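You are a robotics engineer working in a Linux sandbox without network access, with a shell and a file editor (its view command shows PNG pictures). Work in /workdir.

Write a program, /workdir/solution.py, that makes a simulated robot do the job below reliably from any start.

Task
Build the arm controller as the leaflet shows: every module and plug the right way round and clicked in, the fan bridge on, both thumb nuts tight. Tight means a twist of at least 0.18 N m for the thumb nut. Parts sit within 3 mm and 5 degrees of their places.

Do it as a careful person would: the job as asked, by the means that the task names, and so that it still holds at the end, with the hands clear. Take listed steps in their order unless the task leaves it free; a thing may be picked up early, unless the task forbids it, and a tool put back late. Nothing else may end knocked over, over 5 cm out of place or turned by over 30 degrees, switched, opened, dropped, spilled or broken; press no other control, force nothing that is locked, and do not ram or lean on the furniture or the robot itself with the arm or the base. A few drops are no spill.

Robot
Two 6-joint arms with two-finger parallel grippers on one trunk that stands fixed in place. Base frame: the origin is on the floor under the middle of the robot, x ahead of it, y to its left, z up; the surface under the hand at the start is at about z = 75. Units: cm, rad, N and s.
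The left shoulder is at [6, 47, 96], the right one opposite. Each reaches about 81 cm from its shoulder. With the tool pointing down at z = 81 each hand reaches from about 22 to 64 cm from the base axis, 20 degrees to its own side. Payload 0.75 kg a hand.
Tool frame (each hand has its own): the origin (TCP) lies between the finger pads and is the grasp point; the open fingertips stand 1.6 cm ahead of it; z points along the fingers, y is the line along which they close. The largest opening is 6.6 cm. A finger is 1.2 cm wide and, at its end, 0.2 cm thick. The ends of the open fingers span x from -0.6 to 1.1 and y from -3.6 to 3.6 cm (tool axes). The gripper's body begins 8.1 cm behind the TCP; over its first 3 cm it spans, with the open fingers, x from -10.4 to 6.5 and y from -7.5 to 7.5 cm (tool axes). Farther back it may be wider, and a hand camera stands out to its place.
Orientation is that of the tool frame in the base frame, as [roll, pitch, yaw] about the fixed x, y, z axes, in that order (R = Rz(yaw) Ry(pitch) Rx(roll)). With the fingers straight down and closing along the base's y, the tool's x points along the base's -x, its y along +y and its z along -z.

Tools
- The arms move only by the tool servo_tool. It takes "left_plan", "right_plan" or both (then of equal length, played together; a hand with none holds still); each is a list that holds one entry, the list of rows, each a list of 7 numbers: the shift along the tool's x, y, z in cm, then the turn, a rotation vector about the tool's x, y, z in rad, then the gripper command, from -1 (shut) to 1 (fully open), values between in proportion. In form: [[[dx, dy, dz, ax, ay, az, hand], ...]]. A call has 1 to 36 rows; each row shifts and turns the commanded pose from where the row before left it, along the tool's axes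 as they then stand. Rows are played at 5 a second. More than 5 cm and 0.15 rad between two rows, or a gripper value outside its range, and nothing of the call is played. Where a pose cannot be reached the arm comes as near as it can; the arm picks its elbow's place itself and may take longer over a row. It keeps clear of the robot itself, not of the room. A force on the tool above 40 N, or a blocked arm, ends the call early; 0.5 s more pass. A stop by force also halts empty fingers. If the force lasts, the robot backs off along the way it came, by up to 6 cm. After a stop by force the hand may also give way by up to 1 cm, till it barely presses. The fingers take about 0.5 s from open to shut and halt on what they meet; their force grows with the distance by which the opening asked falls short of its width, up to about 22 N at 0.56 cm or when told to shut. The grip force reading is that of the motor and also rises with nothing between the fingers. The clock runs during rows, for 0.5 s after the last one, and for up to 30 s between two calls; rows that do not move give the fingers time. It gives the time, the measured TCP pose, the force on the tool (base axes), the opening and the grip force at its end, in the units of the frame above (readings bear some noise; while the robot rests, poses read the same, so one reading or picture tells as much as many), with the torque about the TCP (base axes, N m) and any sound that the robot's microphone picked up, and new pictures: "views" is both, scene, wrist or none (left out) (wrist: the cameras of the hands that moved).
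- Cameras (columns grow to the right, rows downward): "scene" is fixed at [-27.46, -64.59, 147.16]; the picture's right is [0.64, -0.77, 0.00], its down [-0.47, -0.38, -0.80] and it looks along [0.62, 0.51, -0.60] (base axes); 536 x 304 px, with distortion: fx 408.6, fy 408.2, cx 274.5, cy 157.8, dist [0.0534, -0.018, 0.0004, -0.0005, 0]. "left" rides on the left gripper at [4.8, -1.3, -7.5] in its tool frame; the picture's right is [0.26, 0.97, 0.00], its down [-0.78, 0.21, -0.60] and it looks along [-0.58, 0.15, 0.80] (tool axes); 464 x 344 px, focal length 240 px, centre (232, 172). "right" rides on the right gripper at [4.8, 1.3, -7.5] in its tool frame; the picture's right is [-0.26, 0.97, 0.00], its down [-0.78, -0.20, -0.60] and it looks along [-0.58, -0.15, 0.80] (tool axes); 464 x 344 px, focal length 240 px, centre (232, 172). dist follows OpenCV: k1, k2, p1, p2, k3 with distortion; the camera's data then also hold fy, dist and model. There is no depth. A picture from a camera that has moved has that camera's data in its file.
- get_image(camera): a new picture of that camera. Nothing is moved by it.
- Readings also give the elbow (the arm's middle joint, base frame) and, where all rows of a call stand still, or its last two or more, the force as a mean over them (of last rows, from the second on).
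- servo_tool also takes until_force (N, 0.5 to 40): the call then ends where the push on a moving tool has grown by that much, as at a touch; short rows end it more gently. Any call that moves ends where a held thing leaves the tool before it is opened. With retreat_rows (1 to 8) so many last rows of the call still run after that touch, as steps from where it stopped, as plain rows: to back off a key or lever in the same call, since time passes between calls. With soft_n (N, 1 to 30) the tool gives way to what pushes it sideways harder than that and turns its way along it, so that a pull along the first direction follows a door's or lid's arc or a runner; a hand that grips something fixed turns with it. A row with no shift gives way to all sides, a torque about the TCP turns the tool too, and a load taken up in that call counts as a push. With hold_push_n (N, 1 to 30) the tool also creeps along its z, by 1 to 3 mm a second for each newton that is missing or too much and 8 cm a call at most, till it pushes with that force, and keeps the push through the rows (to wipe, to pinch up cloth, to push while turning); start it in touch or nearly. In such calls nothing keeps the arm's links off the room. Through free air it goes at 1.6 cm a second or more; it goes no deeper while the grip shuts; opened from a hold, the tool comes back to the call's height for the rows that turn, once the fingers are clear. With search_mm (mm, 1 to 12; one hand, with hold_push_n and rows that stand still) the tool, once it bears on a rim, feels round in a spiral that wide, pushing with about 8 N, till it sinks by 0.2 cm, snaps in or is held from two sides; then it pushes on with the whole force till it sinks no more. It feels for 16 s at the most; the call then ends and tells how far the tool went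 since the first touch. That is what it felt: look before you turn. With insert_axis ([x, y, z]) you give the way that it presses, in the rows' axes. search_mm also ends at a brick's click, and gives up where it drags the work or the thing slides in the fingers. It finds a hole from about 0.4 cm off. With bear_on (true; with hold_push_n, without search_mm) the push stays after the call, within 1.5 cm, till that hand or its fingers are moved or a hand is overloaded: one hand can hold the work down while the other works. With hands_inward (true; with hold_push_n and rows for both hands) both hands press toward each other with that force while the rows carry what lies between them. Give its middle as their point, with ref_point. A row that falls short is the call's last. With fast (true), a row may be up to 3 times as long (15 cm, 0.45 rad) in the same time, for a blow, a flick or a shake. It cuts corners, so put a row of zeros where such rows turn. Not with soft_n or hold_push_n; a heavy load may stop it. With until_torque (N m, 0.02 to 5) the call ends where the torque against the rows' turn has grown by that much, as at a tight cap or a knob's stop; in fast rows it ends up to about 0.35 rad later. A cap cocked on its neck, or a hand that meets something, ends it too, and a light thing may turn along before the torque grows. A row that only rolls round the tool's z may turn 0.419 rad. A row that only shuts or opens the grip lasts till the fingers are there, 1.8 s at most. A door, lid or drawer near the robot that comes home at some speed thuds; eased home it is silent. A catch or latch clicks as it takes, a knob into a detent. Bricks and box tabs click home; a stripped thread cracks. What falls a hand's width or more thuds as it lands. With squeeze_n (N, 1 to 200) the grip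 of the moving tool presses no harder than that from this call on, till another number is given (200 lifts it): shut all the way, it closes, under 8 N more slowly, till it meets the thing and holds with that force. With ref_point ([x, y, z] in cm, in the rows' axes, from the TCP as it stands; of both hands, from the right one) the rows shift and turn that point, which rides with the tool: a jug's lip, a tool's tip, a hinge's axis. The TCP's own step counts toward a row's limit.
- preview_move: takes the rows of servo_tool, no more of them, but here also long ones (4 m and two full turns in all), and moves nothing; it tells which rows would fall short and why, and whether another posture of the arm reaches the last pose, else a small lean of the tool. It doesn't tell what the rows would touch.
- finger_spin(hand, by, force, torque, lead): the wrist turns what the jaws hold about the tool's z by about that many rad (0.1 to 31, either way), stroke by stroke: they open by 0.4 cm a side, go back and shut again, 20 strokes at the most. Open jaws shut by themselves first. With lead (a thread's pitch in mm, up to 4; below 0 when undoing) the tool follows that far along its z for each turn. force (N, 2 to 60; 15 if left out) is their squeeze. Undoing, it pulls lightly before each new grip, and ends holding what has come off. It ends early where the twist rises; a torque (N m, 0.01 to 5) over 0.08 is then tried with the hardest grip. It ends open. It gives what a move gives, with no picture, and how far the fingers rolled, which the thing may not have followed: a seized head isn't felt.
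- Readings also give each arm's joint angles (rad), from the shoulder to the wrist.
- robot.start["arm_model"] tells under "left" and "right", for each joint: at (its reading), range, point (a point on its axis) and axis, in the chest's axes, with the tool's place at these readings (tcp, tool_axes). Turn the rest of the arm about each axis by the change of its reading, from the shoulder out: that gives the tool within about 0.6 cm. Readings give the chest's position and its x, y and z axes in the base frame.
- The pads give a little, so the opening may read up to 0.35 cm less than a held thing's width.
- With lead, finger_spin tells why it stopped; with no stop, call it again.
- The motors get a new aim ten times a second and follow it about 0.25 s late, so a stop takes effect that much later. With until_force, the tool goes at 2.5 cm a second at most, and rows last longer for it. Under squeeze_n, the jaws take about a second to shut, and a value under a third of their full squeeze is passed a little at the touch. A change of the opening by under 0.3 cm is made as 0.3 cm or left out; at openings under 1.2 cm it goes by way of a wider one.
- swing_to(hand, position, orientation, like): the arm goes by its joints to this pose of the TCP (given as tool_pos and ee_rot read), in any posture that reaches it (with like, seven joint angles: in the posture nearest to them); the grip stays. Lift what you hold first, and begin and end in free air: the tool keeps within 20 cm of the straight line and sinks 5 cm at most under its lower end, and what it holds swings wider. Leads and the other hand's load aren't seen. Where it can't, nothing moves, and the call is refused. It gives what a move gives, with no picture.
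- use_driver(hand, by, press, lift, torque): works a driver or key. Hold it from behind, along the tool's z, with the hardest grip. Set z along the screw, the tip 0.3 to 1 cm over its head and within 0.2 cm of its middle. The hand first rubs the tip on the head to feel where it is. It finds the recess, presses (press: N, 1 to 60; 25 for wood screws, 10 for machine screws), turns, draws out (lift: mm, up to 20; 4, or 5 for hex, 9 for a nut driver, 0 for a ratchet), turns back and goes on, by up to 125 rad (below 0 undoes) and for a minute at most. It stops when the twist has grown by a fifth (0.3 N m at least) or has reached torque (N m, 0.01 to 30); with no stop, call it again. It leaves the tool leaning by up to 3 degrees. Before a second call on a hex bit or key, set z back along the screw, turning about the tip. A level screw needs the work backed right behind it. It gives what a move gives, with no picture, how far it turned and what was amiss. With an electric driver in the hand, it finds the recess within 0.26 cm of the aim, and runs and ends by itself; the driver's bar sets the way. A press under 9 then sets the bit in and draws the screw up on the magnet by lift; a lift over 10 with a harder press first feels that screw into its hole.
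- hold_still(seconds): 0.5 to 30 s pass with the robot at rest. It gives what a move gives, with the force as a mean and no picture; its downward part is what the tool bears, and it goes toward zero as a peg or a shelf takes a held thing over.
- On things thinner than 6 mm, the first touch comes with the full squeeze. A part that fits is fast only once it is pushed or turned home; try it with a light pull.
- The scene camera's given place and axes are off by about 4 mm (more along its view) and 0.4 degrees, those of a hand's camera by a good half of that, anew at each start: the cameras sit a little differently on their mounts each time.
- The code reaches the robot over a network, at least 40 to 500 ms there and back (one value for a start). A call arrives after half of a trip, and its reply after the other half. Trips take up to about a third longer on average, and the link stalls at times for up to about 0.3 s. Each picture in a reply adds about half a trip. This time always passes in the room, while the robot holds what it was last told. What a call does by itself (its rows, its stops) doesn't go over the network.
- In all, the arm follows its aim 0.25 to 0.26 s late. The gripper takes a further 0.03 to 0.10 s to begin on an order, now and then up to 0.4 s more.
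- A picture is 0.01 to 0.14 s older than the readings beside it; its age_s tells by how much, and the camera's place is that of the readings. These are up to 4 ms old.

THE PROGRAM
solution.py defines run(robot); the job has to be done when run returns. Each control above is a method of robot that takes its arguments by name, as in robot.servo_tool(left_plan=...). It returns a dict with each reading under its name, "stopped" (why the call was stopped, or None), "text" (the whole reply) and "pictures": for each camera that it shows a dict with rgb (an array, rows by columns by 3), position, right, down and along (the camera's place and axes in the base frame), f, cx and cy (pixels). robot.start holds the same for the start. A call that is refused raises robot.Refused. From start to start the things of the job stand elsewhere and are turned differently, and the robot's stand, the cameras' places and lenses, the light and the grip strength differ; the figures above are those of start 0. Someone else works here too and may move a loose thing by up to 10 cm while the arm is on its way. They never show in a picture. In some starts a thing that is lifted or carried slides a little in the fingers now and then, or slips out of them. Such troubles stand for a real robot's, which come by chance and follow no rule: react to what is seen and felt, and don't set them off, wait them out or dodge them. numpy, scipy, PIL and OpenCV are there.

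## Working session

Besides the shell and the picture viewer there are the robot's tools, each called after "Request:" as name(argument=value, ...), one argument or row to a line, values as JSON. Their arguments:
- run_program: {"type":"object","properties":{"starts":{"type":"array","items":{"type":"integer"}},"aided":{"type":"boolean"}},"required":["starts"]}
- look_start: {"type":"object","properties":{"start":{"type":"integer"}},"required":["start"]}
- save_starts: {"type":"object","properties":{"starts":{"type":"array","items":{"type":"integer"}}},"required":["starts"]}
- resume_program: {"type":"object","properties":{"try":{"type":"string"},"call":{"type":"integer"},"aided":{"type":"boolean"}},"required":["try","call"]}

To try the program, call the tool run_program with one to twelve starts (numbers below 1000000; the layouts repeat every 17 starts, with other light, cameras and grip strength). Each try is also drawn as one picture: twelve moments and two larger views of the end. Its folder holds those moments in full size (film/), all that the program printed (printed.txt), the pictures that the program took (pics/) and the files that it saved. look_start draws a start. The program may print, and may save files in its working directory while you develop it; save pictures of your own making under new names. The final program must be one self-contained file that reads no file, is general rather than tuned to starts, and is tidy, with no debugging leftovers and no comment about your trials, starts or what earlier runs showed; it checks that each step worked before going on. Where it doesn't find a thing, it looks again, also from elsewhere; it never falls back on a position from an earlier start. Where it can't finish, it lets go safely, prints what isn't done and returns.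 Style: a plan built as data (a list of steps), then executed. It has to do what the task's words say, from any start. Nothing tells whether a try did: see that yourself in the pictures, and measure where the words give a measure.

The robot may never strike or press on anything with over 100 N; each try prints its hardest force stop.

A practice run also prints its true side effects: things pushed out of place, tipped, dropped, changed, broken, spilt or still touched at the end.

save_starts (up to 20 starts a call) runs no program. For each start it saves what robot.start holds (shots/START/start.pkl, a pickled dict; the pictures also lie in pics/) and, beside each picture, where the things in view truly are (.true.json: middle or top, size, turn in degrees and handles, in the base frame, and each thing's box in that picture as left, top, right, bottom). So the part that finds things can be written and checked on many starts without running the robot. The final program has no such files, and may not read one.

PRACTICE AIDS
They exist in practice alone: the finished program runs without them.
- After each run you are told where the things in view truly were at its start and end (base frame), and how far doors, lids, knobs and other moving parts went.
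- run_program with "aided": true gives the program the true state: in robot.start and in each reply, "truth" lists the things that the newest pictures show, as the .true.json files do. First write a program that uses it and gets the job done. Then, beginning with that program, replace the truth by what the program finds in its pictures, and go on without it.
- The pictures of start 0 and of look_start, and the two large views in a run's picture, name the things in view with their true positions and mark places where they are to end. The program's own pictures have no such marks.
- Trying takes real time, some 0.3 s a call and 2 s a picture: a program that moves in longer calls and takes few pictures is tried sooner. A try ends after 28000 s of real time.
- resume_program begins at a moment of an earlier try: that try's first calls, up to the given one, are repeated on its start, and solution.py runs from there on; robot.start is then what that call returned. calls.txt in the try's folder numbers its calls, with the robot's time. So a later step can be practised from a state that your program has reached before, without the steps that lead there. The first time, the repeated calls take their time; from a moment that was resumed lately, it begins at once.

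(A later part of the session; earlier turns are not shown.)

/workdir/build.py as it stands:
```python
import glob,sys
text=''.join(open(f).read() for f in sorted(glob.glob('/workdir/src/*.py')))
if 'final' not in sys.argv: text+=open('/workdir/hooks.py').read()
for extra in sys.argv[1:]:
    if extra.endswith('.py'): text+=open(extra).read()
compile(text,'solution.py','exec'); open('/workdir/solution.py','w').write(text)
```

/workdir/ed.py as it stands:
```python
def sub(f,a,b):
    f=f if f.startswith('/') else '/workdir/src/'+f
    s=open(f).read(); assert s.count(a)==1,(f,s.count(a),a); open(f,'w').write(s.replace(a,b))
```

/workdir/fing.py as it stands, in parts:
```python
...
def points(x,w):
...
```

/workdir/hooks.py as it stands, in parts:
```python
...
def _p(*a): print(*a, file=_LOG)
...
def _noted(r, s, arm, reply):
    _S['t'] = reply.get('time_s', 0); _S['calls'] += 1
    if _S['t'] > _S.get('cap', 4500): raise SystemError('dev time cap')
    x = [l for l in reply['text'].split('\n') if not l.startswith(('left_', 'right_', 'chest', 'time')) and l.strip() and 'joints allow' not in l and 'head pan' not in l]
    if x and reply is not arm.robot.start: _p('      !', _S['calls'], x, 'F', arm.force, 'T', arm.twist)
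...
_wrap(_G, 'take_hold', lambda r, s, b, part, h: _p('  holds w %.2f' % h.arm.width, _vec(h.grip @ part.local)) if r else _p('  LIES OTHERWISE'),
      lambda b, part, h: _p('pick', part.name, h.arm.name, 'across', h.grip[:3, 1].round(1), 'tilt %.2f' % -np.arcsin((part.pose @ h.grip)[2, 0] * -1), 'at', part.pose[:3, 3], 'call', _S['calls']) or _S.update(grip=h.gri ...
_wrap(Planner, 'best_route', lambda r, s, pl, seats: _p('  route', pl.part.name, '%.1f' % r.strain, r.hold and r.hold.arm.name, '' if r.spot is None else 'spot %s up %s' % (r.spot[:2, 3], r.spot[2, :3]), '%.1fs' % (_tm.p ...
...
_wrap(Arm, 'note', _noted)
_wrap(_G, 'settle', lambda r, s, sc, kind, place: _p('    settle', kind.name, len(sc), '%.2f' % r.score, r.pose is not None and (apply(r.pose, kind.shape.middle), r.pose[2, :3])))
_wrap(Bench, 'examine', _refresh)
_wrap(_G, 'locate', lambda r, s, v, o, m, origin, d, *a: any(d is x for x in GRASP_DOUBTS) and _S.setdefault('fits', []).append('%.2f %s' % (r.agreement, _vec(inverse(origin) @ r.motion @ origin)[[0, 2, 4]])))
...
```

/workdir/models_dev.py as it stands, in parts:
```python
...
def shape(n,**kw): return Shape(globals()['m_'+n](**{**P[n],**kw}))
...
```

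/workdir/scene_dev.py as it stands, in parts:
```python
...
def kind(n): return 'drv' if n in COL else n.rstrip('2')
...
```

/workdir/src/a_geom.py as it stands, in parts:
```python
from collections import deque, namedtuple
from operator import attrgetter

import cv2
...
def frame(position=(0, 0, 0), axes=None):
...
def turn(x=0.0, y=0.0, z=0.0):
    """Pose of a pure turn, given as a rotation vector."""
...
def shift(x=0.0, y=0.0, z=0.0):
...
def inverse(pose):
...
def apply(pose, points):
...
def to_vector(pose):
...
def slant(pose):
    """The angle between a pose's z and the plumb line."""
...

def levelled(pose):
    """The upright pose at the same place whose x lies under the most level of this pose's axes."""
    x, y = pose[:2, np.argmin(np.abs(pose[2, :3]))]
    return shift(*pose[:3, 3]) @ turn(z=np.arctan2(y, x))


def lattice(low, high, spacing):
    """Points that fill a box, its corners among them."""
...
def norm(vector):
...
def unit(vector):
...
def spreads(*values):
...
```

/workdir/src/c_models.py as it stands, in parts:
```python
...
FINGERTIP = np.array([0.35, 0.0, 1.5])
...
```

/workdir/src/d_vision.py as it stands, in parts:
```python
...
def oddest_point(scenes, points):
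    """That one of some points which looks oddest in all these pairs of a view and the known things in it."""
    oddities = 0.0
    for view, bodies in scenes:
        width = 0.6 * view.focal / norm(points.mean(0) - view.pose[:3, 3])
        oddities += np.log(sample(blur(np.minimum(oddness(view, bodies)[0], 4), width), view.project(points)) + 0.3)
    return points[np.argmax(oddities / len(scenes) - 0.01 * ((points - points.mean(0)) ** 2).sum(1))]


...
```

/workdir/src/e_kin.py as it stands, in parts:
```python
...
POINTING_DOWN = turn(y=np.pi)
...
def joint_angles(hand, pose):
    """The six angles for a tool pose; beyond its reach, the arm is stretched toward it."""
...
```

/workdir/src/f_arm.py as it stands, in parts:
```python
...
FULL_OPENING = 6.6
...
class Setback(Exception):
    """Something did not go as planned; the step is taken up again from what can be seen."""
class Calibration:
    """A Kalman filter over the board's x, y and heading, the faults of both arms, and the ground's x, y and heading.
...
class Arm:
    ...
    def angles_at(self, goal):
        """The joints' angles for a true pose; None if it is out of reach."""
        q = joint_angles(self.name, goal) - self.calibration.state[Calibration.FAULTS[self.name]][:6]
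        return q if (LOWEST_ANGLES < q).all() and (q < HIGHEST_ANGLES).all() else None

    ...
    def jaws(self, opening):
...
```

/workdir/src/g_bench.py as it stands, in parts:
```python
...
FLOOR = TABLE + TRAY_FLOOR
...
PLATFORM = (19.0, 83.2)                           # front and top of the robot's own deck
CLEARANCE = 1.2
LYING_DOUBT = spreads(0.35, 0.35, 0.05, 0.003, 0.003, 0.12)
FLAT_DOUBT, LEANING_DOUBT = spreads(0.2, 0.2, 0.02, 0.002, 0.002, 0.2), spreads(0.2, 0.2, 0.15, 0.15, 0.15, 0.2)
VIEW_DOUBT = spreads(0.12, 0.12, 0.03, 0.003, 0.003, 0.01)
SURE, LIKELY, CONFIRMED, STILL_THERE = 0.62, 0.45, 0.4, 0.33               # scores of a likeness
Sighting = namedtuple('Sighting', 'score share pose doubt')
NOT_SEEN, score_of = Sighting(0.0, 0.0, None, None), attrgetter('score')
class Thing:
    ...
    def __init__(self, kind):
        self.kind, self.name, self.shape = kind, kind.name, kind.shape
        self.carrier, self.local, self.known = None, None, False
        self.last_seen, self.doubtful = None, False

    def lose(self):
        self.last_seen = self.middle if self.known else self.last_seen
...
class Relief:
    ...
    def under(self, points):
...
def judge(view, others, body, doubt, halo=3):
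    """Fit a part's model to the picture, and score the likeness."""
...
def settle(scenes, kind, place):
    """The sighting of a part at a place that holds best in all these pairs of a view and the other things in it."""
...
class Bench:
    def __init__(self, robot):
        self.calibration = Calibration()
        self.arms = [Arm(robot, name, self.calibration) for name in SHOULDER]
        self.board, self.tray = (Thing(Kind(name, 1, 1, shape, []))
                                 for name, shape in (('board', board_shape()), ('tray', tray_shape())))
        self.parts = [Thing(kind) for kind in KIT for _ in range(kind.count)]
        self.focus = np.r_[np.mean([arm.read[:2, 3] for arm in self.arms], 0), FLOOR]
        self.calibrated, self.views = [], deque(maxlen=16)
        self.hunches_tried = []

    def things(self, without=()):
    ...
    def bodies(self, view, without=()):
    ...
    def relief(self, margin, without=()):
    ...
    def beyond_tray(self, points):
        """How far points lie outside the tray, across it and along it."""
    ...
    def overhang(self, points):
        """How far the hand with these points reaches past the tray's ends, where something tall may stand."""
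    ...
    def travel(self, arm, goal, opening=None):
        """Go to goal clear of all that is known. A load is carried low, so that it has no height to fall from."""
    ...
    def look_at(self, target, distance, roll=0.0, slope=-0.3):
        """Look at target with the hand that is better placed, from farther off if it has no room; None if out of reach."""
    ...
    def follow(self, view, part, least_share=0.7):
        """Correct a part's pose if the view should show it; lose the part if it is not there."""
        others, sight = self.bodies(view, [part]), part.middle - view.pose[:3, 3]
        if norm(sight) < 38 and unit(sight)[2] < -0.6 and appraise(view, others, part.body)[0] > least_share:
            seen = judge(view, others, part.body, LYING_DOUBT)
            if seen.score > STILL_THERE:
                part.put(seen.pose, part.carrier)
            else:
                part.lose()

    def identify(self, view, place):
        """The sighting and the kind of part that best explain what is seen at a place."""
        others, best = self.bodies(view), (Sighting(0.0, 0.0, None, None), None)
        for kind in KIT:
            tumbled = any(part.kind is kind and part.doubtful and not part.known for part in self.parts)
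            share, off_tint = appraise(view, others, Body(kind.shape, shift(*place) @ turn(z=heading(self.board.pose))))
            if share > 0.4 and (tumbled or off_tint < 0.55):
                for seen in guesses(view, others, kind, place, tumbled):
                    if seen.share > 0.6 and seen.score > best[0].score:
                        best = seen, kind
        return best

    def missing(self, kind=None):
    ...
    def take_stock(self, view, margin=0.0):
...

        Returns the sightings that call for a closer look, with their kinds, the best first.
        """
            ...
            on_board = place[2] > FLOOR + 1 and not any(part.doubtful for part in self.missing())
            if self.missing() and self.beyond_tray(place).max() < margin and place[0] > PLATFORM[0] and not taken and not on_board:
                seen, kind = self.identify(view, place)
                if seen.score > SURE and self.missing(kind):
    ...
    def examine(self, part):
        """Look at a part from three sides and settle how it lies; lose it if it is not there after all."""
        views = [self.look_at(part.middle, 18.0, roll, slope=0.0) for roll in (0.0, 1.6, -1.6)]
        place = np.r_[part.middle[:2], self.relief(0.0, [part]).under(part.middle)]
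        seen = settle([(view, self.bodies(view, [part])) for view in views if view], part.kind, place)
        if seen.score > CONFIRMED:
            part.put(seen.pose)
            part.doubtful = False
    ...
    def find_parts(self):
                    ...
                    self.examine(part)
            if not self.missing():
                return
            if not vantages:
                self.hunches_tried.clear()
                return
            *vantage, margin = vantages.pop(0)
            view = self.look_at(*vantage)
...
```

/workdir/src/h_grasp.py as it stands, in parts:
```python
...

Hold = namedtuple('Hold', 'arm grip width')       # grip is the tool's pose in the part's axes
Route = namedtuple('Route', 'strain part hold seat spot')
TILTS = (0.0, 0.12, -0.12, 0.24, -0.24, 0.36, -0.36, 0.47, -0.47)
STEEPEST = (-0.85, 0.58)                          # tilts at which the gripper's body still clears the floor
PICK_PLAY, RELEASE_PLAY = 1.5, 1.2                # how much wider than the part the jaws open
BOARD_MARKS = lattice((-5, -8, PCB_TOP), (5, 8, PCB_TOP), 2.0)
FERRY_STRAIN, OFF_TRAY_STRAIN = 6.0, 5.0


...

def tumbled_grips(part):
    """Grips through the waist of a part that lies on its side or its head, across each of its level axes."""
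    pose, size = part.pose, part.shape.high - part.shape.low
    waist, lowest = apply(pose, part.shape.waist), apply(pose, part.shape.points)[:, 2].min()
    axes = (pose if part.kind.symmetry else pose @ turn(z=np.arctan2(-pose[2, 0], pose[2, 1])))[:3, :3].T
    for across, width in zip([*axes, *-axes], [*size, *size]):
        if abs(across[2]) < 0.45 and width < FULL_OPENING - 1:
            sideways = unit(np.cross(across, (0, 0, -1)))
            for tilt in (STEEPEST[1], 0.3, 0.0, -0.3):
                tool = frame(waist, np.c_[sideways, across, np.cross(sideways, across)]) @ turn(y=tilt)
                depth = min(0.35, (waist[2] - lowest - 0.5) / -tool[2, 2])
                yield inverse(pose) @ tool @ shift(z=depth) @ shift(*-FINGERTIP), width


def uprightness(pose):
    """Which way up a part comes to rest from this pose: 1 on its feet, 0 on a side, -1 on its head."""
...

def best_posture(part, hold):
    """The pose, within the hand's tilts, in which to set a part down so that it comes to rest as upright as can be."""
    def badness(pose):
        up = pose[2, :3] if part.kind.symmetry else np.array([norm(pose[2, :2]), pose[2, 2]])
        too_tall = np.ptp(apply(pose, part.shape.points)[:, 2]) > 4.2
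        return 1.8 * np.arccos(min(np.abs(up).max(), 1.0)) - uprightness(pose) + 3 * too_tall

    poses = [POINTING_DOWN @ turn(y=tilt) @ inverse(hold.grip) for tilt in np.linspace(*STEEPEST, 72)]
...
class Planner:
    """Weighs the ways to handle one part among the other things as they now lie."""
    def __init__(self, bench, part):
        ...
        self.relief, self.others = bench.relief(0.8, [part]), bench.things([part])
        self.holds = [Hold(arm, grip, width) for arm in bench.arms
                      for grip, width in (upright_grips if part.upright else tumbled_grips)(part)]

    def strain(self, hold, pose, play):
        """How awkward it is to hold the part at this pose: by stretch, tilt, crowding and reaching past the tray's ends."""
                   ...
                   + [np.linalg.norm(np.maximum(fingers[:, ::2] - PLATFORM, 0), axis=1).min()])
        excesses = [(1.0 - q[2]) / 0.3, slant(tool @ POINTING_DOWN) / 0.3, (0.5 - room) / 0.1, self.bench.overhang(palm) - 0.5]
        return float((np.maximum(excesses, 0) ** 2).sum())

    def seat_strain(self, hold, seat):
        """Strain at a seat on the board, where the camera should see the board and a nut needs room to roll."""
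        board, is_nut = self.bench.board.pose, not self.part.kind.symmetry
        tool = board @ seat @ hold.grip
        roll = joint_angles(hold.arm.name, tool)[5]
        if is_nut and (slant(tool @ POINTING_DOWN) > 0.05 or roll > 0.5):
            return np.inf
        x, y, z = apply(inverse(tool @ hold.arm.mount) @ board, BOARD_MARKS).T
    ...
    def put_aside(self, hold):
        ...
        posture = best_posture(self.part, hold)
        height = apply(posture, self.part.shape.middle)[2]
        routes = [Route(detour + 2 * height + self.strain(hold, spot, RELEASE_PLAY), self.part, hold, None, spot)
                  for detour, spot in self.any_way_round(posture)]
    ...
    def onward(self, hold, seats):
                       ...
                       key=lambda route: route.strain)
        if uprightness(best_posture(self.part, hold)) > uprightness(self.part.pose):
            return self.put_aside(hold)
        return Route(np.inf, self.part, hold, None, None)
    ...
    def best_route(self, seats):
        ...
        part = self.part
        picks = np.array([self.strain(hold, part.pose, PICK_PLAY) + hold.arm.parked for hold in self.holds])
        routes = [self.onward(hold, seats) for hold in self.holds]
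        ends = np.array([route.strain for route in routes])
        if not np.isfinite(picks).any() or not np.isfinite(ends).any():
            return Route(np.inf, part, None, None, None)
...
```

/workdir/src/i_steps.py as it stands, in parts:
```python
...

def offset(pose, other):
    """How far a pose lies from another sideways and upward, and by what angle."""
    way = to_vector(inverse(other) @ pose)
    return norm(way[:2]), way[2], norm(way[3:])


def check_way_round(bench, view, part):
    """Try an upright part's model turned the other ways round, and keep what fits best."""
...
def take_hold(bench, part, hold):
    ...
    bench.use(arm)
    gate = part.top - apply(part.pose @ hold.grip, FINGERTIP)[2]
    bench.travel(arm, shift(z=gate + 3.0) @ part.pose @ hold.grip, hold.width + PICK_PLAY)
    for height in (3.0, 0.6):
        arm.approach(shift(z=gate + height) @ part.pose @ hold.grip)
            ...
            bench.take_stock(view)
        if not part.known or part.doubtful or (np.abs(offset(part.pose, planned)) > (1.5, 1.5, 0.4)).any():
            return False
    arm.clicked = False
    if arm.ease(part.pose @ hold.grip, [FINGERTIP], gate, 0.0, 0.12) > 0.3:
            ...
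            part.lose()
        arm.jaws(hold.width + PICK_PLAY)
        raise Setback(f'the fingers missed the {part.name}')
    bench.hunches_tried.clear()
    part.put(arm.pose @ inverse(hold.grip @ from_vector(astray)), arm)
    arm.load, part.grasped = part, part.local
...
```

View /workdir/v/a.png

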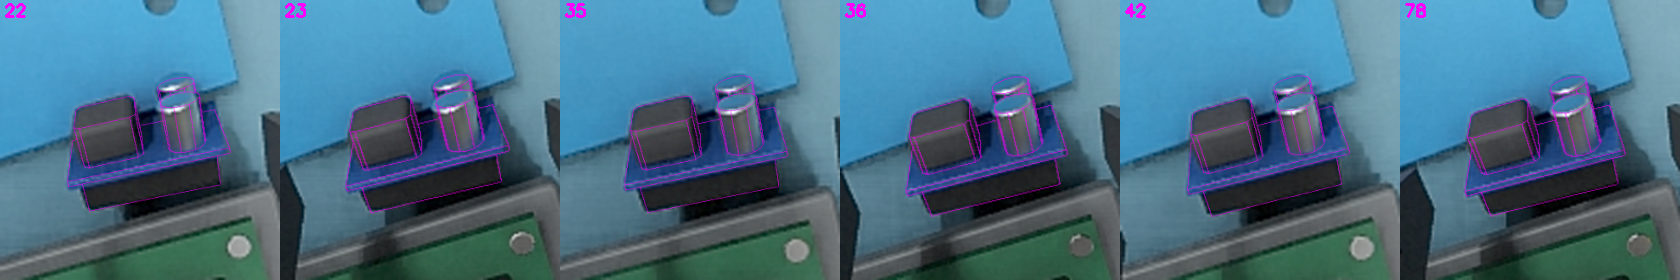

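```bash
cd /workdir && export OMP_NUM_THREADS=1 && python3 - <<'E'
from ed import sub
# ---- geometry
sub('i_steps.py','''def offset(pose, other):
    """How far a pose lies from another sideways and upward, and by what angle."""
    way = to_vector(inverse(other) @ pose)
    return norm(way[:2]), way[2], norm(way[3:])


''','')
sub('a_geom.py','''def levelled(pose):''','''def offset(pose, other):
    """How far a pose lies from another sideways and upward, and by what angle."""
    way = to_vector(inverse(other) @ pose)
    return norm(way[:2]), way[2], norm(way[3:])


def levelled(pose):''')
sub('d_vision.py','''0.01 * ((points - points.mean(0)) ** 2).sum(1))]''','''0.01 * ((points - points.mean(0))[:, :2] ** 2).sum(1))]''')
sub('f_arm.py','''        q = joint_angles(self.name, goal) - self.calibration.state[Calibration.FAULTS[self.name]][:6]
''','''        faults = self.calibration.state[Calibration.FAULTS[self.name]]
        q = joint_angles(self.name, shift(*-faults[8:11]) @ goal) - faults[:6]
''')
# ---- bench
sub('g_bench.py','''LYING_DOUBT = spreads(0.35, 0.35, 0.05, 0.003, 0.003, 0.12)
''','''LYING_DOUBT, TILT_DOUBT = spreads(0.35, 0.35, 0.05, 0.003, 0.003, 0.12), spreads(0, 0, 0.08, 0.06, 0.06, 0)
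''')
sub('g_bench.py','''SURE, LIKELY, CONFIRMED, STILL_THERE = 0.62, 0.45, 0.4, 0.33               # scores of a likeness
''','''SURE, CONFIRMED, LIKELY, STILL_THERE = 0.62, 0.5, 0.35, 0.26               # scores of a likeness
SEARCHES = 3                                      # rounds over the whole tray before a part is given up
''')
sub('g_bench.py','''        self.last_seen, self.doubtful = None, False

''','''        self.last_seen, self.doubtful, self.vain_searches = None, False, 0

''')
sub('g_bench.py','''        self.hunches_tried = []
''','''        self.hunches_tried, self.holds_tried = [], []
''')
sub('g_bench.py','''            seen = judge(view, others, part.body, LYING_DOUBT)
''','''            seen = judge(view, others, part.body, LYING_DOUBT + TILT_DOUBT * (slant(part.pose) > 0.05))
''')
sub('g_bench.py','''self.bodies(view), (Sighting(0.0, 0.0, None, None), None)''','''self.bodies(view), (NOT_SEEN, None)''')
sub('g_bench.py','''            if self.missing() and self.beyond_tray(place).max() < margin and place[0] > PLATFORM[0] and not taken and not on_board:
''','''            in_range = self.beyond_tray(place).max() < margin and place[0] > PLATFORM[0] + 1.5
            if self.missing() and in_range and not taken and not on_board:
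''')
sub('g_bench.py','''        views = [self.look_at(part.middle, 18.0, roll, slope=0.0) for roll in (0.0, 1.6, -1.6)]
        place = np.r_[part.middle[:2], self.relief(0.0, [part]).under(part.middle)]
        seen = settle([(view, self.bodies(view, [part])) for view in views if view], part.kind, place)
        if seen.score > CONFIRMED:
''','''        views = filter(None, (self.look_at(part.middle, 18.0, roll, slope=0.0) for roll in (0.0, 1.6, -1.6, 0.8, -0.8)))
        scenes, seen = [(view, self.bodies(view, [part])) for view in list(islice(views, 3))], NOT_SEEN
        if len(scenes) > 1:
            x, y, z = middle = oddest_point(scenes, np.r_[part.middle[:2], FLOOR] + lattice((-3, -3, 0), (3, 3, 6.5), 0.25))
            seen = settle(scenes, part.kind, (x, y, np.clip(self.relief(0.0, [part]).under(middle), z - 1.5, z - 0.4)))
        if seen.score > CONFIRMED:
''')
sub('g_bench.py','''            if not self.missing():
                return
            if not vantages:
                self.hunches_tried.clear()
                return
''','''            if all(part.vain_searches >= SEARCHES for part in self.missing()):
                return
            if not vantages:
                self.hunches_tried.clear()
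                for part in self.missing():
                    part.vain_searches += 1
                return
''')
sub('a_geom.py','from operator import attrgetter\n','from itertools import islice\nfrom operator import attrgetter\n')
# ---- grips
sub('h_grasp.py',"""Hold = namedtuple('Hold', 'arm grip width')       # grip is the tool's pose in the part's axes
""","""# A hold's grip is the tool's pose in the part's axes. A makeshift hold serves to move the part, never to fit it.
Hold = namedtuple('Hold', 'arm grip width makeshift', defaults=[False])
""")
sub('h_grasp.py',"""PICK_PLAY, RELEASE_PLAY = 1.5, 1.2                # how much wider than the part the jaws open
""","""PICK_PLAY, NARROW_PLAY, RELEASE_PLAY = 1.5, 0.8, 1.2                      # how much wider than the part the jaws open
""")
sub('h_grasp.py',"""FERRY_STRAIN, OFF_TRAY_STRAIN = 6.0, 5.0
""","""FERRY_STRAIN, OFF_TRAY_STRAIN, MAKESHIFT_STRAIN, RETRY_STRAIN = 6.0, 5.0, 6.0, 12.0
""")
sub('h_grasp.py','''def tumbled_grips(part):
    """Grips through the waist of a part that lies on its side or its head, across each of its level axes."""
    pose, size = part.pose, part.shape.high - part.shape.low
    waist, lowest = apply(pose, part.shape.waist), apply(pose, part.shape.points)[:, 2].min()
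    axes = (pose if part.kind.symmetry else pose @ turn(z=np.arctan2(-pose[2, 0], pose[2, 1])))[:3, :3].T
    for across, width in zip([*axes, *-axes], [*size, *size]):
        if abs(across[2]) < 0.45 and width < FULL_OPENING - 1:
            sideways = unit(np.cross(across, (0, 0, -1)))
            for tilt in (STEEPEST[1], 0.3, 0.0, -0.3):
                tool = frame(waist, np.c_[sideways, across, np.cross(sideways, across)]) @ turn(y=tilt)
                depth = min(0.35, (waist[2] - lowest - 0.5) / -tool[2, 2])
                yield inverse(pose) @ tool @ shift(z=depth) @ shift(*-FINGERTIP), width
''','''def level_grips(part, middle, size, tilts):
    """Grips through a point of a part, however it lies, across each of its level axes; size holds the widths."""
    pose, lowest = part.pose, apply(part.pose, part.shape.points)[:, 2].min()
    axes = (pose if part.kind.symmetry else pose @ turn(z=np.arctan2(-pose[2, 0], pose[2, 1])))[:3, :3].T
    for across, width in zip([*axes, *-axes], [*size, *size]):
        if abs(across[2]) < 0.5 and width < FULL_OPENING - 1:
            sideways = unit(np.cross(across, (0, 0, -1)))
            for tilt in tilts:
                tool = frame(middle, np.c_[sideways, across, np.cross(sideways, across)]) @ turn(y=tilt)
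                depth = min(0.35, (middle[2] - lowest - 0.5) / -tool[2, 2])
                yield inverse(pose) @ tool @ shift(z=depth) @ shift(*-FINGERTIP), width


def waist_grips(part):
    return level_grips(part, apply(part.pose, part.shape.waist), part.shape.high - part.shape.low, (STEEPEST[1], 0.3, 0.0, -0.3))


def top_grips(part):
    """Shallow grips, for a part that lies too close to other things for the fingers to get down beside it."""
    pose, boxes = part.pose, part.shape.boxes
    tops = apply(pose, boxes.mean(1))[:, 2] + np.ptp(boxes, axis=1) @ np.abs(pose[2, :3]) / 2
    corners = boxes[tops > part.top - 0.5].reshape(-1, 3)
    middle = apply(pose, (corners.min(0) + corners.max(0)) / 2)
    return level_grips(part, np.r_[middle[:2], part.top - 0.3], np.ptp(corners, axis=0), (0.3, 0.0, -0.3))
''')
sub('h_grasp.py','''def best_posture(part, hold):
    """The pose, within the hand's tilts, in which to set a part down so that it comes to rest as upright as can be."""
    def badness(pose):
        up = pose[2, :3] if part.kind.symmetry else np.array([norm(pose[2, :2]), pose[2, 2]])
        too_tall = np.ptp(apply(pose, part.shape.points)[:, 2]) > 4.2
        return 1.8 * np.arccos(min(np.abs(up).max(), 1.0)) - uprightness(pose) + 3 * too_tall
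''','''def topple(part, pose):
    """The angle through which a part falls onto a face when it is let go in this pose."""
    up = pose[2, :3] if part.kind.symmetry else np.array([norm(pose[2, :2]), pose[2, 2]])
    return np.arccos(min(np.abs(up).max(), 1.0))


def best_posture(part, hold):
    """The pose, within the hand's tilts, in which to set a part down so that it comes to rest as upright as can be."""
    def badness(pose):
        too_tall = np.ptp(apply(pose, part.shape.points)[:, 2]) > 4.2
        return 1.8 * topple(part, pose) - uprightness(pose) + 3 * too_tall
''')
sub('h_grasp.py','''        self.holds = [Hold(arm, grip, width) for arm in bench.arms
                      for grip, width in (upright_grips if part.upright else tumbled_grips)(part)]
''','''        choices = [upright_grips, waist_grips, top_grips] if part.upright else [waist_grips, top_grips]
        self.holds = [Hold(arm, grip, width, grips is not choices[0])
                      for grips in choices for grip, width in grips(part) for arm in bench.arms]
''')
sub('h_grasp.py','''        excesses = [(1.0 - q[2]) / 0.3, slant(tool @ POINTING_DOWN) / 0.3, (0.5 - room) / 0.1, self.bench.overhang(palm) - 0.5]
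        return float((np.maximum(excesses, 0) ** 2).sum())
''','''        excesses = [(1.0 - q[2]) / 0.3, slant(tool @ POINTING_DOWN) / 0.3, (0.5 - room) / 0.1, self.bench.overhang(palm) - 0.5]
        return float((np.maximum(excesses, 0) ** 2).sum()) if room > 0.03 and excesses[3] < 5.5 else np.inf

    def pick(self, hold):
        """The strain of taking the part as it lies, and how much wider than it the jaws should open."""
        pose = self.part.pose
        failures = sum((np.abs(offset(pose @ hold.grip, tool)) < (0.8, 0.4, 0.2)).all() for tool in self.bench.holds_tried)
        extra = hold.arm.parked + MAKESHIFT_STRAIN * hold.makeshift + RETRY_STRAIN * failures
        return min((extra + self.strain(hold, pose, play) + 8 * (PICK_PLAY - play), play) for play in (PICK_PLAY, NARROW_PLAY))
''')
sub('h_grasp.py','''        if is_nut and (slant(tool @ POINTING_DOWN) > 0.05 or roll > 0.5):
''','''        if hold.makeshift or is_nut and (slant(tool @ POINTING_DOWN) > 0.05 or roll > 0.5):
''')
sub('h_grasp.py','''        height = apply(posture, self.part.shape.middle)[2]
        routes = [Route(detour + 2 * height + self.strain''','''        unsteadiness = 2 * apply(posture, self.part.shape.middle)[2] + (topple(self.part, posture) / 0.07) ** 2
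        routes = [Route(detour + unsteadiness + self.strain''')
sub('h_grasp.py','''        if uprightness(best_posture(self.part, hold)) > uprightness(self.part.pose):
''','''        if uprightness(best_posture(self.part, hold)) > min(uprightness(self.part.pose), 0):
''')
sub('h_grasp.py','''        picks = np.array([self.strain(hold, part.pose, PICK_PLAY) + hold.arm.parked for hold in self.holds])
''','''        picks = np.array([self.pick(hold)[0] for hold in self.holds])
''')
sub('h_grasp.py','''        ends = np.array([route.strain for route in routes])
''','''        ends = np.array([route.strain + MAKESHIFT_STRAIN * route.hold.makeshift for route in routes])
''')
# ---- steps
sub('i_steps.py','''    gate = part.top - apply(part.pose @ hold.grip, FINGERTIP)[2]
    bench.travel(arm, shift(z=gate + 3.0) @ part.pose @ hold.grip, hold.width + PICK_PLAY)
''','''    gate, opening = part.top - apply(part.pose @ hold.grip, FINGERTIP)[2], hold.width + Planner(bench, part).pick(hold)[1]
    bench.travel(arm, shift(z=gate + 3.0) @ part.pose @ hold.grip, opening)
    bench.holds_tried.append(part.pose @ hold.grip)
''')
sub('i_steps.py','''        arm.jaws(hold.width + PICK_PLAY)
        raise Setback(f'the fingers missed the {part.name}')
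    bench.hunches_tried.clear()
''','''        arm.jaws(opening)
        raise Setback(f'the fingers missed the {part.name}')
    bench.hunches_tried, bench.holds_tried, part.vain_searches = [], [], 0
''')
E
cat fake.py | head -120
```

```text
# a stand-in robot with a crude world, drawn by the program's own renderer: catches slips of the pen
import pickle,sys,numpy as np
REL={'fan bridge':[(10.5,0)],'processor':[(8.8,18)],'regulator':[(9.8,-14)],'relay':[(9.8,-21)],'red driver':[(2.3,13.5)],'yellow driver':[(2.3,20.5)],'white driver':[(-4.2,13.5)],'terminal plug':[(-4.7,-13.5),(-4.7,-20.5)],'thumb nut':[(2.5,-13.5),(2.5,-20.5)]}
def make(G,centre,tumble={},slips=(),seed=0):
    globals().update({k:v for k,v in G.items() if not k.startswith('__') and k not in ('print',)})
    return Fake(centre,tumble,slips,seed)
class Fake:
    class Refused(Exception): pass
    def __init__(s,centre,tumble,slips,seed):
        st=pickle.load(open('/workdir/shots/0/start.pkl','rb')); s.rng=np.random.default_rng(seed); s.slips=set(slips); s.lifts=0; s.t=0; s.hits={}
        s.T={h:frame(st[h+'_tool_pos'],Rotation.from_euler('xyz',st[h+'_ee_rot']).as_matrix()) for h in SHOULDER}
        s.C=dict(s.T); s.w={h:6.6 for h in SHOULDER}; s.F={h:0. for h in SHOULDER}; s.twist=0; s.held={h:None for h in SHOULDER}; s.mount={}
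        for h in SHOULDER:
            p=st['pictures'][h]; M=inverse(s.T[h])@frame(p['position'],Rotation.from_matrix(np.stack([p['right'],p['down'],p['along']],1)).as_matrix())
            s.mount[h]=shift(*camera_offset([(View(p,M),6.6)]))@M
        s.B=shift(*centre,FLOOR); s.board,s.tray=(Thing(Kind(n,1,1,sh,[])) for n,sh in (('board',board_shape()),('tray',tray_shape())))
        s.board.put(s.B); s.tray.put(s.B@shift(2.8,0,-.4)); s.parts=[]
        for k in KIT:
            for xy in REL[k.name]:
                p=Thing(k); p.put(s.B@shift(*xy)); p.turns=0; p.home=False; s.parts.append(p)
        s.start=dict(st,text='',stopped=None)
    def drop(s,p,face=None):
        P=p.pose
        if face is None: 
            i=np.argmax(np.abs(P[2,:3])); a=P[:3,i]*np.sign(P[2,i])
            if not p.kind.symmetry and i<2: a=unit(np.array([0,0,1.])-P[:3,2]*P[2,2])
            R=turn(*np.cross(a,(0,0,1))*(np.arccos(np.clip(a[2],-1,1))/max(norm(np.cross(a,(0,0,1))),1e-9)))@frame(axes=P[:3,:3])
        else: R=turn(z=s.rng.uniform(0,7))@face
        m=p.middle; R=shift(*m[:2],0)@p.shape.resting(R); z=s.ground(p,R); p.put(shift(z=z)@R)
    def ground(s,p,P):
        l=apply(inverse(s.B),P[:3,3])
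        if slant(P)<.1:
            if any(norm(l[:2]-x[:2])<.15 for x in SOCKETS.values()): return FLOOR+PCB_TOP
            if p.name=='fan bridge' and norm(l[:2]-(.83,0))<.15: return FLOOR+POST_TOP
            if p.name=='thumb nut' and any(norm(l[:2]-x)<.15 for x in STUDS.values()): return FLOOR+max(NUT_START-p.turns*.0136,NUT_HOME)
        return float(Relief([t for t in [s.tray,s.board]+s.parts if t is not p],0).under(apply(P,lattice(p.shape.low*.6,p.shape.high*.6,.5))).max())
    def reply(s,text='',stopped=None):
        r=dict(text=text,stopped=stopped,time_s=s.t)
        for h in SHOULDER:
            r.update({h+'_tool_pos':s.T[h][:3,3].copy(),h+'_ee_rot':Rotation.from_matrix(s.T[h][:3,:3]).as_euler('xyz'),h+'_width':s.w[h],h+'_ft_force':[0,0,s.F[h]],h+'_ft_torque':[0,0,s.twist+s.rng.normal()*.03]})
        return r
    def servo_tool(s,ref_point=(0,0,0),until_torque=None,**k):
        (key,plan),=k.items(); h=key[:-5]; text=''; s.t+=.8
        for row in plan[0]:
            row=np.array(row); s.t+=.2
            if norm(row[:3])>5 or norm(row[3:6])>(.15 if norm(row[3:5]) else .419): raise s.Refused(str(row))
            old=s.T[h]; s.T[h]=s.C[h]=s.C[h]@shift(*ref_point)@from_vector(row[:6])@shift(*-np.array(ref_point)); want=(row[6]+1)*3.3; p=s.held[h]
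            q=joint_angles(h,s.T[h])
            if (q<LOWEST_ANGLES-.15).any() or (q>HIGHEST_ANGLES+.15).any() or q[2]<.2: s.hits['limit %s'%np.flatnonzero((q<LOWEST_ANGLES-.15)|(q>HIGHEST_ANGLES+.15))]=round(s.t)
            if p and want>s.w[h]: s.T[h]=s.C[h]=old; s.held[h]=None; s.drop(p); s.w[h]=want; s.F[h]=0; s.twist=0; p=None
            elif not p:
                s.w[h]=want
                if want<.1:
                    tip=apply(s.T[h],FINGERTIP); p=min(s.parts,key=lambda p:gap(tip[None],p))
                    if gap(tip[None],p)<.1 and tip[2]<p.top-.3:
                        y=apply(inverse(s.T[h])@p.pose,p.shape.points)[:,1]; s.held[h]=p; s.w[h]=np.ptp(y) if not(p.upright and p.kind.grips[0][2]<np.ptp(y)-.3 and p.name[:3] in 'pro reg red yel whi fan') else p.kind.grips[0][2]
                        s.rel=inverse(s.T[h])@p.pose; s.lifts+=1; s.z0=s.T[h][2,3]; s.way=0
                    else: p=None
            if p:
                if s.F[h]>0 and abs(row[5])>.04 and norm(row[3:5])==0: s.T[h]=shift(z=-.3)@old@shift(*ref_point)@from_vector(row[:6])@shift(*-np.array(ref_point))
                P=s.T[h]@s.rel; on_stud=p.name=='thumb nut' and abs(P[2,3]-FLOOR-5.3)<.8 and s.ground(p,P)>FLOOR+5
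                if on_stud and abs(row[5])>.01:
                    p.turns+=row[5]; s.twist=min(.33,.04+max(0,p.turns-39)*.8)
                    if until_torque and s.twist>.15: return s.reply(text,'torque')
                if s.F[h]>0 and not (abs(row[5])>.04 and norm(row[3:5])==0): s.T[h]=shift(z=s.C[h][2,3]-old[2,3])@old; P=s.T[h]@s.rel
                depth=s.ground(p,P)-apply(P,p.shape.points)[:,2].min()
                if depth>0:
                    if depth>.3 and norm(row[:2])>.5 and not s.F[h]: s.hits['load '+p.name]=round(s.t)
                    s.F[h]=7.5+depth*12; s.T[h]=shift(z=depth)@s.T[h]
                    if s.F[h]>15 and not p.home and abs(s.ground(p,P)-FLOOR-PCB_TOP)<.01: p.home=True; text='heard: snap'
                else: s.F[h]=0; s.T[h]=s.C[h]
                p.put(s.T[h]@s.rel); s.way+=norm(row[:3])
                if s.lifts in s.slips and s.way>3:
                    s.held[h]=None; s.w[h]=0; s.slips.discard(s.lifts)
                    faces=[turn(x=np.pi),turn(y=np.pi/2),turn(y=-np.pi/2)]+[turn(x=np.pi/2)]*(p.name!='processor')
                    s.drop(p,None if p.name=='fan bridge' else faces[s.rng.integers(len(faces))]); print('fake: dropped',p.name,p.middle,p.pose[2,:3]); return s.reply('','left the tool')
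            pts=apply(s.T[h],np.vstack([PALM_POINTS,open_fingers(s.w[h])]))
            if pts[:,2].min()<FLOOR+7:
                for t in [s.tray,s.board]+s.parts:
                    if t is not p and norm((t.middle-s.T[h][:3,3])[:2])<t.shape.radius+14 and gap(pts[pts[:,2]<FLOOR+7],t)==0 and norm((t.middle-s.T[h][:3,3])[:2])>1.5: s.hits['hand '+t.name]=round(s.t)
            over=(np.abs(apply(inverse(s.tray.pose),pts)[:,1])-24.95)[pts[:,2]<101.5]
            if len(over) and over.max()>3.2 and norm((s.T[h]-s.B)[:2,3])<32: s.hits['overhang %.0f'%over.max()]=round(s.t)
        return s.reply(text)
    def get_image(s,camera):
        h=camera; pic=dict(rgb=np.zeros((344,464,3)),f=240.,cx=232.,cy=172.); v=View(pic,s.T[h]@s.mount[h])
        bodies=[t.body for t in [s.tray,s.board]+s.parts]+[Body(FINGERS[d],s.T[h]@shift(y=d*s.w[h]/2)) for d in (-1,1)]
        D=Drawing(v,bodies,(np.zeros(2,int),v.size),2); D.shades[0]=40
        pic['rgb']=np.clip(blur(D.paint(D.shades),.65)+s.rng.normal(size=(344,464,3))*2,0,255).astype(np.uint8)
        return dict(s.reply(),pictures={h:pic})
if __name__=='__main__':
    import os,time; os.makedirs('/tmp/fk'+sys.argv[1],exist_ok=True); os.chdir('/tmp/fk'+sys.argv[1])
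    G={}; exec(compile(open('/workdir/solution.py').read(),'solution.py','exec'),G); G['_S']['cap']=1e5
    if len(sys.argv)>4: G['PLAN'][1:int(sys.argv[4])]=[]
    r=make(G,eval(sys.argv[2]),slips=eval(sys.argv[3]),seed=int(sys.argv[1])); G['run'](r)
    print('t %.0f'%r.t,r.hits,[(p.name[:4],p.home or round(p.turns,1)) for p in r.parts])
```

```bash
cd /workdir && export OMP_NUM_THREADS=1 && python3 - <<'E'
from ed import sub
sub('i_steps.py','''        if not part.known or part.doubtful or (np.abs(offset(part.pose, planned)) > (1.5, 1.5, 0.4)).any():
            return False
''','''        if not part.known or part.doubtful:
            return False
        if (np.abs(offset(part.pose, planned)) > (1.5, 1.5, 0.4)).any():
            bench.holds_tried.pop()
            return False
''')
sub('/workdir/hooks.py',"'at', part.pose[:3, 3], 'call'","'MAKESHIFT' * h.makeshift, 'at', part.pose[:3, 3], 'call'")
sub('/workdir/hooks.py',"apply(r.pose, kind.shape.middle), r.pose[2, :3])))","apply(r.pose, kind.shape.middle), r.pose[2, :3])))\n_wrap(Bench, 'identify', lambda r, s, b, v, place: r[0].score > 0.2 and _p('      identify', r[1].name, '%.2f' % r[0].score, place))")
sub('/workdir/hooks.py',"and 'joints allow' not in l","and 'joints allow' not in l and 'stops so far' not in l")
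E
python3 build.py && (timeout 560 python3 fake.py 1 "(42.7,10)" "(2,5,9)" > /tmp/f1.txt 2>&1 & timeout 560 python3 fake.py 2 "(27.7,10)" "(1,6,11)" > /tmp/f2.txt 2>&1; wait); cat /tmp/f1.txt /tmp/f2.txt; for i in 1 2; do grep -E "^==|route|^pick|settle|##|HOOK|Error" /tmp/fk$i/log.txt | sed -E 's/ +/ /g; s/array//g' | cut -c1-130; done
```

```text
fake: dropped regulator [51.09 -4.12 76.35] [ 0.  0. -1.]
setback: the regulator slipped out of the fingers
fake: dropped regulator [51.85 23.35 77.1 ] [0. 1. 0.]
setback: the regulator slipped out of the fingers
fake: dropped relay [41.29 -1.94 76.19] [-1.  0.  0.]
setback: the relay slipped out of the fingers
setback: the thumb nut is not to be seen in its place
setback: the thumb nut is not to be seen in its place
setback: the thumb nut is not to be seen in its place
setback: the thumb nut is not to be seen in its place
setback: the thumb nut is not to be seen in its place
setback: the thumb nut is not to be seen in its place
not done: the first thumb nut, the second thumb nut
cpu 263 looks 165
t 1626 {'overhang 3': 857} [('proc', True), ('regu', True), ('rela', True), ('red ', True), ('yell', True), ('whit', True), ('term', True), ('term', True), ('fan ', 0), ('thum', np.float64(40.5)), ('thum', 0)]
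fake: dropped processor [35.94 26.69 76.61] [-1.  0.  0.]
setback: the processor slipped out of the fingers
fake: dropped regulator [36.78 -2.82 76.35] [ 0.  0. -1.]
setback: the regulator slipped out of the fingers
fake: dropped relay [36.93 -9.69 76.19] [-1.  0.  0.]
setback: the relay slipped out of the fingers
setback: the thumb nut is not to be seen in its place
setback: the thumb nut is not to be seen in its place
setback: the thumb nut is not to be seen in its place
setback: the thumb nut is not to be seen in its place
setback: the thumb nut is not to be seen in its place
setback: the thumb nut is not to be seen in its place
not done: the first thumb nut, the second thumb nut
cpu 269 looks 161
t 1549 {'overhang 3': 875, 'hand board': 1392} [('proc', True), ('regu', True), ('rela', True), ('red ', True), ('yell', True), ('whit', True), ('term', True), ('term', True), ('fan ', 0), ('thum', np.float64(39.5)), ('thum', 0)]
== look_over_kit () t 0
== plug_in ('processor', 'processor') t 27
 route processor 0.2 left 0.1s
pick processor left across [ 1. -0. 0.] tilt 0.00 at [51.52 27.98 75.4 ] call 11
== plug_in ('regulator', 'regulator') t 73
 route regulator 16.6 right spot [41.28 -4.97] up [0. 0. 1.] 0.4s
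pick regulator right across [-1. 0. 0.] tilt -0.36 at [52.46 -4.03 75.4 ] call 43
## setback: the regulator slipped out of the fingers
 settle regulator 3 1.10 (([51.1 , -4.13, 76.35]), ([ 0., -0., -1.]))
 route regulator 28.3 right spot [31.74 -7.95] up [-0. -0.99 -0.14] 1.9s
pick regulator right across [-1. 0. 0.] tilt 0.58 at [51.1 -4.13 77.3 ] call 72
 settle regulator 3 1.07 (([30.79, -7.92, 76.75]), ([-0., -1., -0.]))
 route regulator 31.1 left spot [52.76 22.04] up [-0. -1. -0.] 0.7s
pick regulator left across [0. 0. 1.] tilt 0.30 at [31.74 -7.92 76.76] call 112
 settle regulator 3 1.09 (([51.8 , 22.04, 77.09]), ([ 0., -1., 0.]))
 route regulator 18.8 left spot [51.8 30.91] up [-0. -0.14 0.99] 0.6s
pick regulator left across [-1. -0. 0.] tilt 0.58 at [52.75 22.05 77.09] call 158
## setback: the regulator slipped out of the fingers
 settle regulator 3 1.09 (([51.85, 23.34, 77.1 ]), ([-0., 1., -0.]))
 route regulator 19.1 left spot [39.93 28.05] up [-0. 0.14 0.99] 0.6s
pick regulator left across [ 1. -0. -0.] tilt 0.58 at [51.98 24.29 77.1 ] call 188
 settle regulator 3 1.12 (([39.79, 28.05, 76.35]), ([-0., 0., 1.]))
 route regulator 0.2 left 0.2s
pick regulator left across [-1. 0. 0.] tilt -0.00 at [39.79 28.05 75.4 ] call 231
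== plug_in ('relay', 'relay') t 460
 route relay 15.0 right spot [41.29 -1.95] up [0. 0. 1.] 0.5s
pick relay right across [-1. 0. 0.] tilt 0.00 at [ 52.49 -11.01 75.4 ] call 264
 route relay 3.1 left 0.3s
pick relay left across [0. 1. 0.] tilt -0.24 at [41.29 -1.95 75.4 ] call 299
## setback: the relay slipped out of the fingers
 settle relay 3 1.11 (([41.29, -1.94, 76.19]), ([-1., 0., -0.]))
 route relay 40.3 right spot [31.03 -9.1 ] up [-1. 0. -0.] 1.0s
pick relay right across [-0. -0. 1.] tilt -0.00 at [42.27 -2.58 76.19] call 330
 settle relay 3 1.11 (([30.79, -7.95, 75.79]), ([-1., -0., 0.]))
 route relay 26.1 right spot [48.62 -7.95] up [-0.14 -0. 0.99] 0.9s
pick relay right across [0. 1. 0.] tilt 0.58 at [31.03 -9.1 75.79] call 367
 settle relay 3 1.13 (([48.8 , -7.95, 76.57]), ([-0., 0., 1.]))
 route relay 9.0 right spot [41.29 -1.95] up [0. 0. 1.] 0.5s
pick relay right across [-0. -1. 0.] tilt 0.12 at [48.8 -7.94 75.4 ] call 402
 route relay 3.1 left 0.3s
pick relay left across [0. 1. 0.] tilt -0.24 at [41.29 -1.95 75.4 ] call 433
== plug_in ('red driver', 'BASE') t 803
 route red driver 0.2 left 0.2s
pick red driver left across [0. 1. 0.] tilt -0.00 at [45. 23.5 75.4] call 472
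== plug_in ('yellow driver', 'LIFT') t 850
 route yellow driver 6.3 left 0.1s
pick yellow driver left across [-0. -1. 0.] tilt -0.00 at [45. 30.49 75.4 ] call 506
== plug_in ('white driver', 'GRIP') t 902
 route white driver 0.1 left 0.2s
pick white driver left across [-0. -1. 0.] tilt 0.00 at [38.5 23.49 75.39] call 540
== plug_in ('terminal plug', 'inner terminal') t 949
 route terminal plug 1.0 left 0.3s
 route terminal plug 5.7 left 0.2s
pick terminal plug left across [ 1. -0. 0.] tilt -0.12 at [37.99 -3.5 75.4 ] call 574
== plug_in ('terminal plug', 'outer terminal') t 996
 route terminal plug 5.9 left 0.2s
pick terminal plug left across [ 1. -0. 0.] tilt -0.47 at [ 37.99 -10.5 75.4 ] call 608
== lay_on_studs ('fan bridge',) t 1042
 route fan bridge 0.7 left 0.1s
pick fan bridge left across [-0. -1. 0.] tilt 0.12 at [53.2 9.99 75.39] call 641
== screw_on ('thumb nut', 'first stud') t 1091
 route thumb nut 12.2 right spot [39.79 -1.95] up [0. 0. 1.] 2.0s
 route thumb nut 11.0 right spot [39.79 -1.95] up [0. 0. 1.] 2.4s
pick thumb nut right across [ 1. -0. 0.] tilt 0.12 at [45.2 -3.51 75.4 ] call 677
 route thumb nut 13.8 right spot [32.29 -1.95] up [0. 0. 1.] 2.1s
 route thumb nut 3.5 left 0.7s
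pick thumb nut left across [ 1. -0. 0.] tilt -0.00 at [39.79 -1.95 75.4 ] call 709
## setback: the thumb nut is not to be seen in its place
 settle thumb nut 3 1.12 (([43.1 , 18.16, 82.08]), ([-0., -0., 1.]))
pick thumb nut left across [-1. 0. 0.] tilt -0.00 at [43.52 17.84 80.97] call 812
## setback: the thumb nut is not to be seen in its place
 settle thumb nut 3 1.10 (([42.99, 18.22, 82.05]), ([0., 0., 1.]))
pick thumb nut left across [-1. 0. 0.] tilt -0.00 at [43.53 17.84 80.97] call 834
## setback: the thumb nut is not to be seen in its place
 settle thumb nut 3 1.10 (([42.87, 18.3 , 82.05]), ([ 0., -0., 1.]))
pick thumb nut left across [-1. 0. 0.] tilt -0.00 at [43.53 17.84 80.97] call 856
## setback: the thumb nut is not to be seen in its place
 settle thumb nut 3 1.09 (([42.75, 18.37, 82.04]), ([-0., -0., 1.]))
pick thumb nut left across [-1. 0. 0.] tilt -0.00 at [43.53 17.84 80.97] call 878
## setback: the thumb nut is not to be seen in its place
 settle thumb nut 3 1.10 (([42.64, 18.45, 82.05]), ([0., 0., 1.]))
 route thumb nut inf None 0.2s
 route thumb nut 0.3 left 0.3s
pick thumb nut left across [-0.7 0.7 0. ] tilt -0.00 at [42.64 18.46 81.37] call 900
## setback: the thumb nut is not to be seen in its place
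== draw_back () t 1617
## not done: the first thumb nut, the second thumb nut
== look_over_kit () t 0
== plug_in ('processor', 'processor') t 27
 route processor 0.2 left 0.1s
pick processor left across [ 1. -0. 0.] tilt 0.00 at [36.49 28.02 75.4 ] call 11
## setback: the processor slipped out of the fingers
 settle processor 3 1.10 (([35.66, 26.05, 76.61]), ([-1., -0., -0.]))
 route processor 25.6 left spot [36.77 26.01] up [-1. -0. -0.] 0.3s
pick processor left across [ 0. -0. -1.] tilt -0.00 at [36.33 26.7 76.61] call 34
 settle processor 3 1.09 (([36.76, 25.07, 76.6 ]), ([-1., -0., 0.]))
 route processor 19.5 left spot [36.89 25.07] up [-0.14 -0. 0.99] 0.3s
pick processor left across [-0. 1. 0.] tilt 0.58 at [36.77 26.01 76.6 ] call 74
 settle processor 3 1.12 (([36.77, 25.07, 76.34]), ([-0., 0., 1.]))
 route processor 0.3 left 0.2s
pick processor left across [-1. 0. 0.] tilt -0.00 at [36.77 25.07 75.4 ] call 114
== plug_in ('regulator', 'regulator') t 247
 route regulator 0.7 left 0.2s
pick regulator left across [-1. 0. 0.] tilt 0.12 at [37.5 -3.99 75.4 ] call 148
## setback: the regulator slipped out of the fingers
 settle regulator 3 1.10 (([36.79, -2.82, 76.35]), ([ 0., -0., -1.]))
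 route regulator 20.5 left spot [36.76 -4. ] up [-0. 0.99 -0.14] 1.0s
pick regulator left across [ 1. -0. 0.] tilt 0.58 at [36.79 -2.82 77.3 ] call 172
 settle regulator 3 1.09 (([36.76, -4.93, 77.1 ]), ([-0., 1., -0.]))
 route regulator 26.0 right spot [37.71 -4.94] up [-0. 1. -0.] 0.6s
pick regulator right across [-1. -0. -0.] tilt 0.00 at [36.76 -3.98 77.1 ] call 216
 settle regulator 3 1.09 (([36.76, -4.94, 77.12]), ([ 0., 1., -0.]))
 route regulator 20.6 left spot [36.9 22.06] up [-0. 0.14 0.99] 0.4s
pick regulator left across [ 1. -0. 0.] tilt 0.58 at [37.71 -4.94 77.12] call 259
 settle regulator 3 1.12 (([36.76, 22.06, 76.36]), ([0., 0., 1.]))
 route regulator 0.2 left 0.2s
pick regulator left across [-1. 0. 0.] tilt -0.00 at [36.76 22.06 75.41] call 304
== plug_in ('relay', 'relay') t 569
 route relay 6.8 left 0.2s
pick relay left across [-1. 0. 0.] tilt 0.36 at [ 37.5 -10.99 75.4 ] call 337
## setback: the relay slipped out of the fingers
 settle relay 3 1.09 (([36.93, -9.69, 76.18]), ([-1., -0., -0.]))
 route relay 39.7 right spot [36.27 -6.01] up [-1. -0. -0.] 0.6s
pick relay right across [ 0. -0. -1.] tilt 0.30 at [35.86 -9.21 76.19] call 363
 settle relay 3 1.10 (([36.76, -4.93, 76.19]), ([-1., 0., -0.]))
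 route relay 26.9 left spot [36.59 -7.94] up [-0.14 -0. 0.99] 0.5s
pick relay left across [0. 1. 0.] tilt 0.58 at [36.27 -6. 76.19] call 403
 settle relay 3 1.12 (([36.77, -7.94, 76.57]), ([-0., 0., 1.]))
 route relay 1.4 right 0.2s
pick relay right across [0. 1. 0.] tilt 0.00 at [36.77 -7.94 75.39] call 442
== plug_in ('red driver', 'BASE') t 810
 route red driver 1.2 left 0.1s
pick red driver left across [0. 1. 0.] tilt -0.00 at [30. 23.5 75.4] call 480
== plug_in ('yellow driver', 'LIFT') t 868
 route yellow driver 6.3 left 0.1s
pick yellow driver left across [-0. -1. 0.] tilt -0.00 at [30. 30.5 75.4] call 518
== plug_in ('white driver', 'GRIP') t 920
 route white driver 0.1 left 0.1s
pick white driver left across [-0. -1. 0.] tilt 0.00 at [23.5 23.5 75.4] call 552
== plug_in ('terminal plug', 'inner terminal') t 967
 route terminal plug 5.5 left 0.4s
 route terminal plug 13.4 right 0.2s
pick terminal plug left across [-0. -1. 0.] tilt -0.00 at [23. -3.5 75.4] call 586
== plug_in ('terminal plug', 'outer terminal') t 1013
 route terminal plug 8.2 right 0.2s
pick terminal plug right across [-0. -1. 0.] tilt 0.00 at [ 23. -10.5 75.4] call 620
== lay_on_studs ('fan bridge',) t 1074
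 route fan bridge 1.0 left 0.3s
pick fan bridge left across [0. 1. 0.] tilt 0.00 at [38.21 10.01 75.4 ] call 657
== screw_on ('thumb nut', 'first stud') t 1134
 route thumb nut 9.5 right spot [26.26 -6.44] up [0. 0. 1.] 2.0s
 route thumb nut 0.5 left 0.7s
pick thumb nut left across [-0.7 -0.7 0. ] tilt 0.00 at [30.2 -3.49 75.4 ] call 696
## setback: the thumb nut is not to be seen in its place
 settle thumb nut 3 1.12 (([28.22, 18.17, 82.09]), ([-0., 0., 1.]))
pick thumb nut left across [-1. 0. 0.] tilt -0.00 at [28.55 17.84 80.97] call 748
## setback: the thumb nut is not to be seen in its place
 settle thumb nut 3 1.10 (([28.16, 18.41, 82.05]), ([ 0., -0., 1.]))
pick thumb nut left across [-1. 0. 0.] tilt -0.00 at [28.55 17.85 80.97] call 771
## setback: the thumb nut is not to be seen in its place
 settle thumb nut 3 1.10 (([28.09, 18.68, 82.04]), ([-0., -0., 1.]))
pick thumb nut left across [-1. 0. 0.] tilt -0.00 at [28.55 17.84 80.97] call 794
## setback: the thumb nut is not to be seen in its place
 settle thumb nut 3 1.09 (([28.02, 18.94, 82.04]), ([0., 0., 1.]))
 route thumb nut 30.2 right spot [27.76 -4.94] up [0. 0. 1.] 2.0s
 route thumb nut 0.3 left 0.3s
pick thumb nut left across [-0.7 0.7 0. ] tilt -0.00 at [28.02 18.94 81.36] call 817
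## setback: the thumb nut is not to be seen in its place
 settle thumb nut 3 1.10 (([28.23, 18.32, 82.05]), ([ 0., -0., 1.]))
pick thumb nut left across [-1. 0. 0.] tilt -0.00 at [28.55 17.86 80.97] call 869
## setback: the thumb nut is not to be seen in its place
== draw_back () t 1539
## not done: the first thumb nut, the second thumb nut
```

```bash
cd /workdir && python3 build.py x4_drop.py && cp -r src old/src_032
```

```text
(no output)
```

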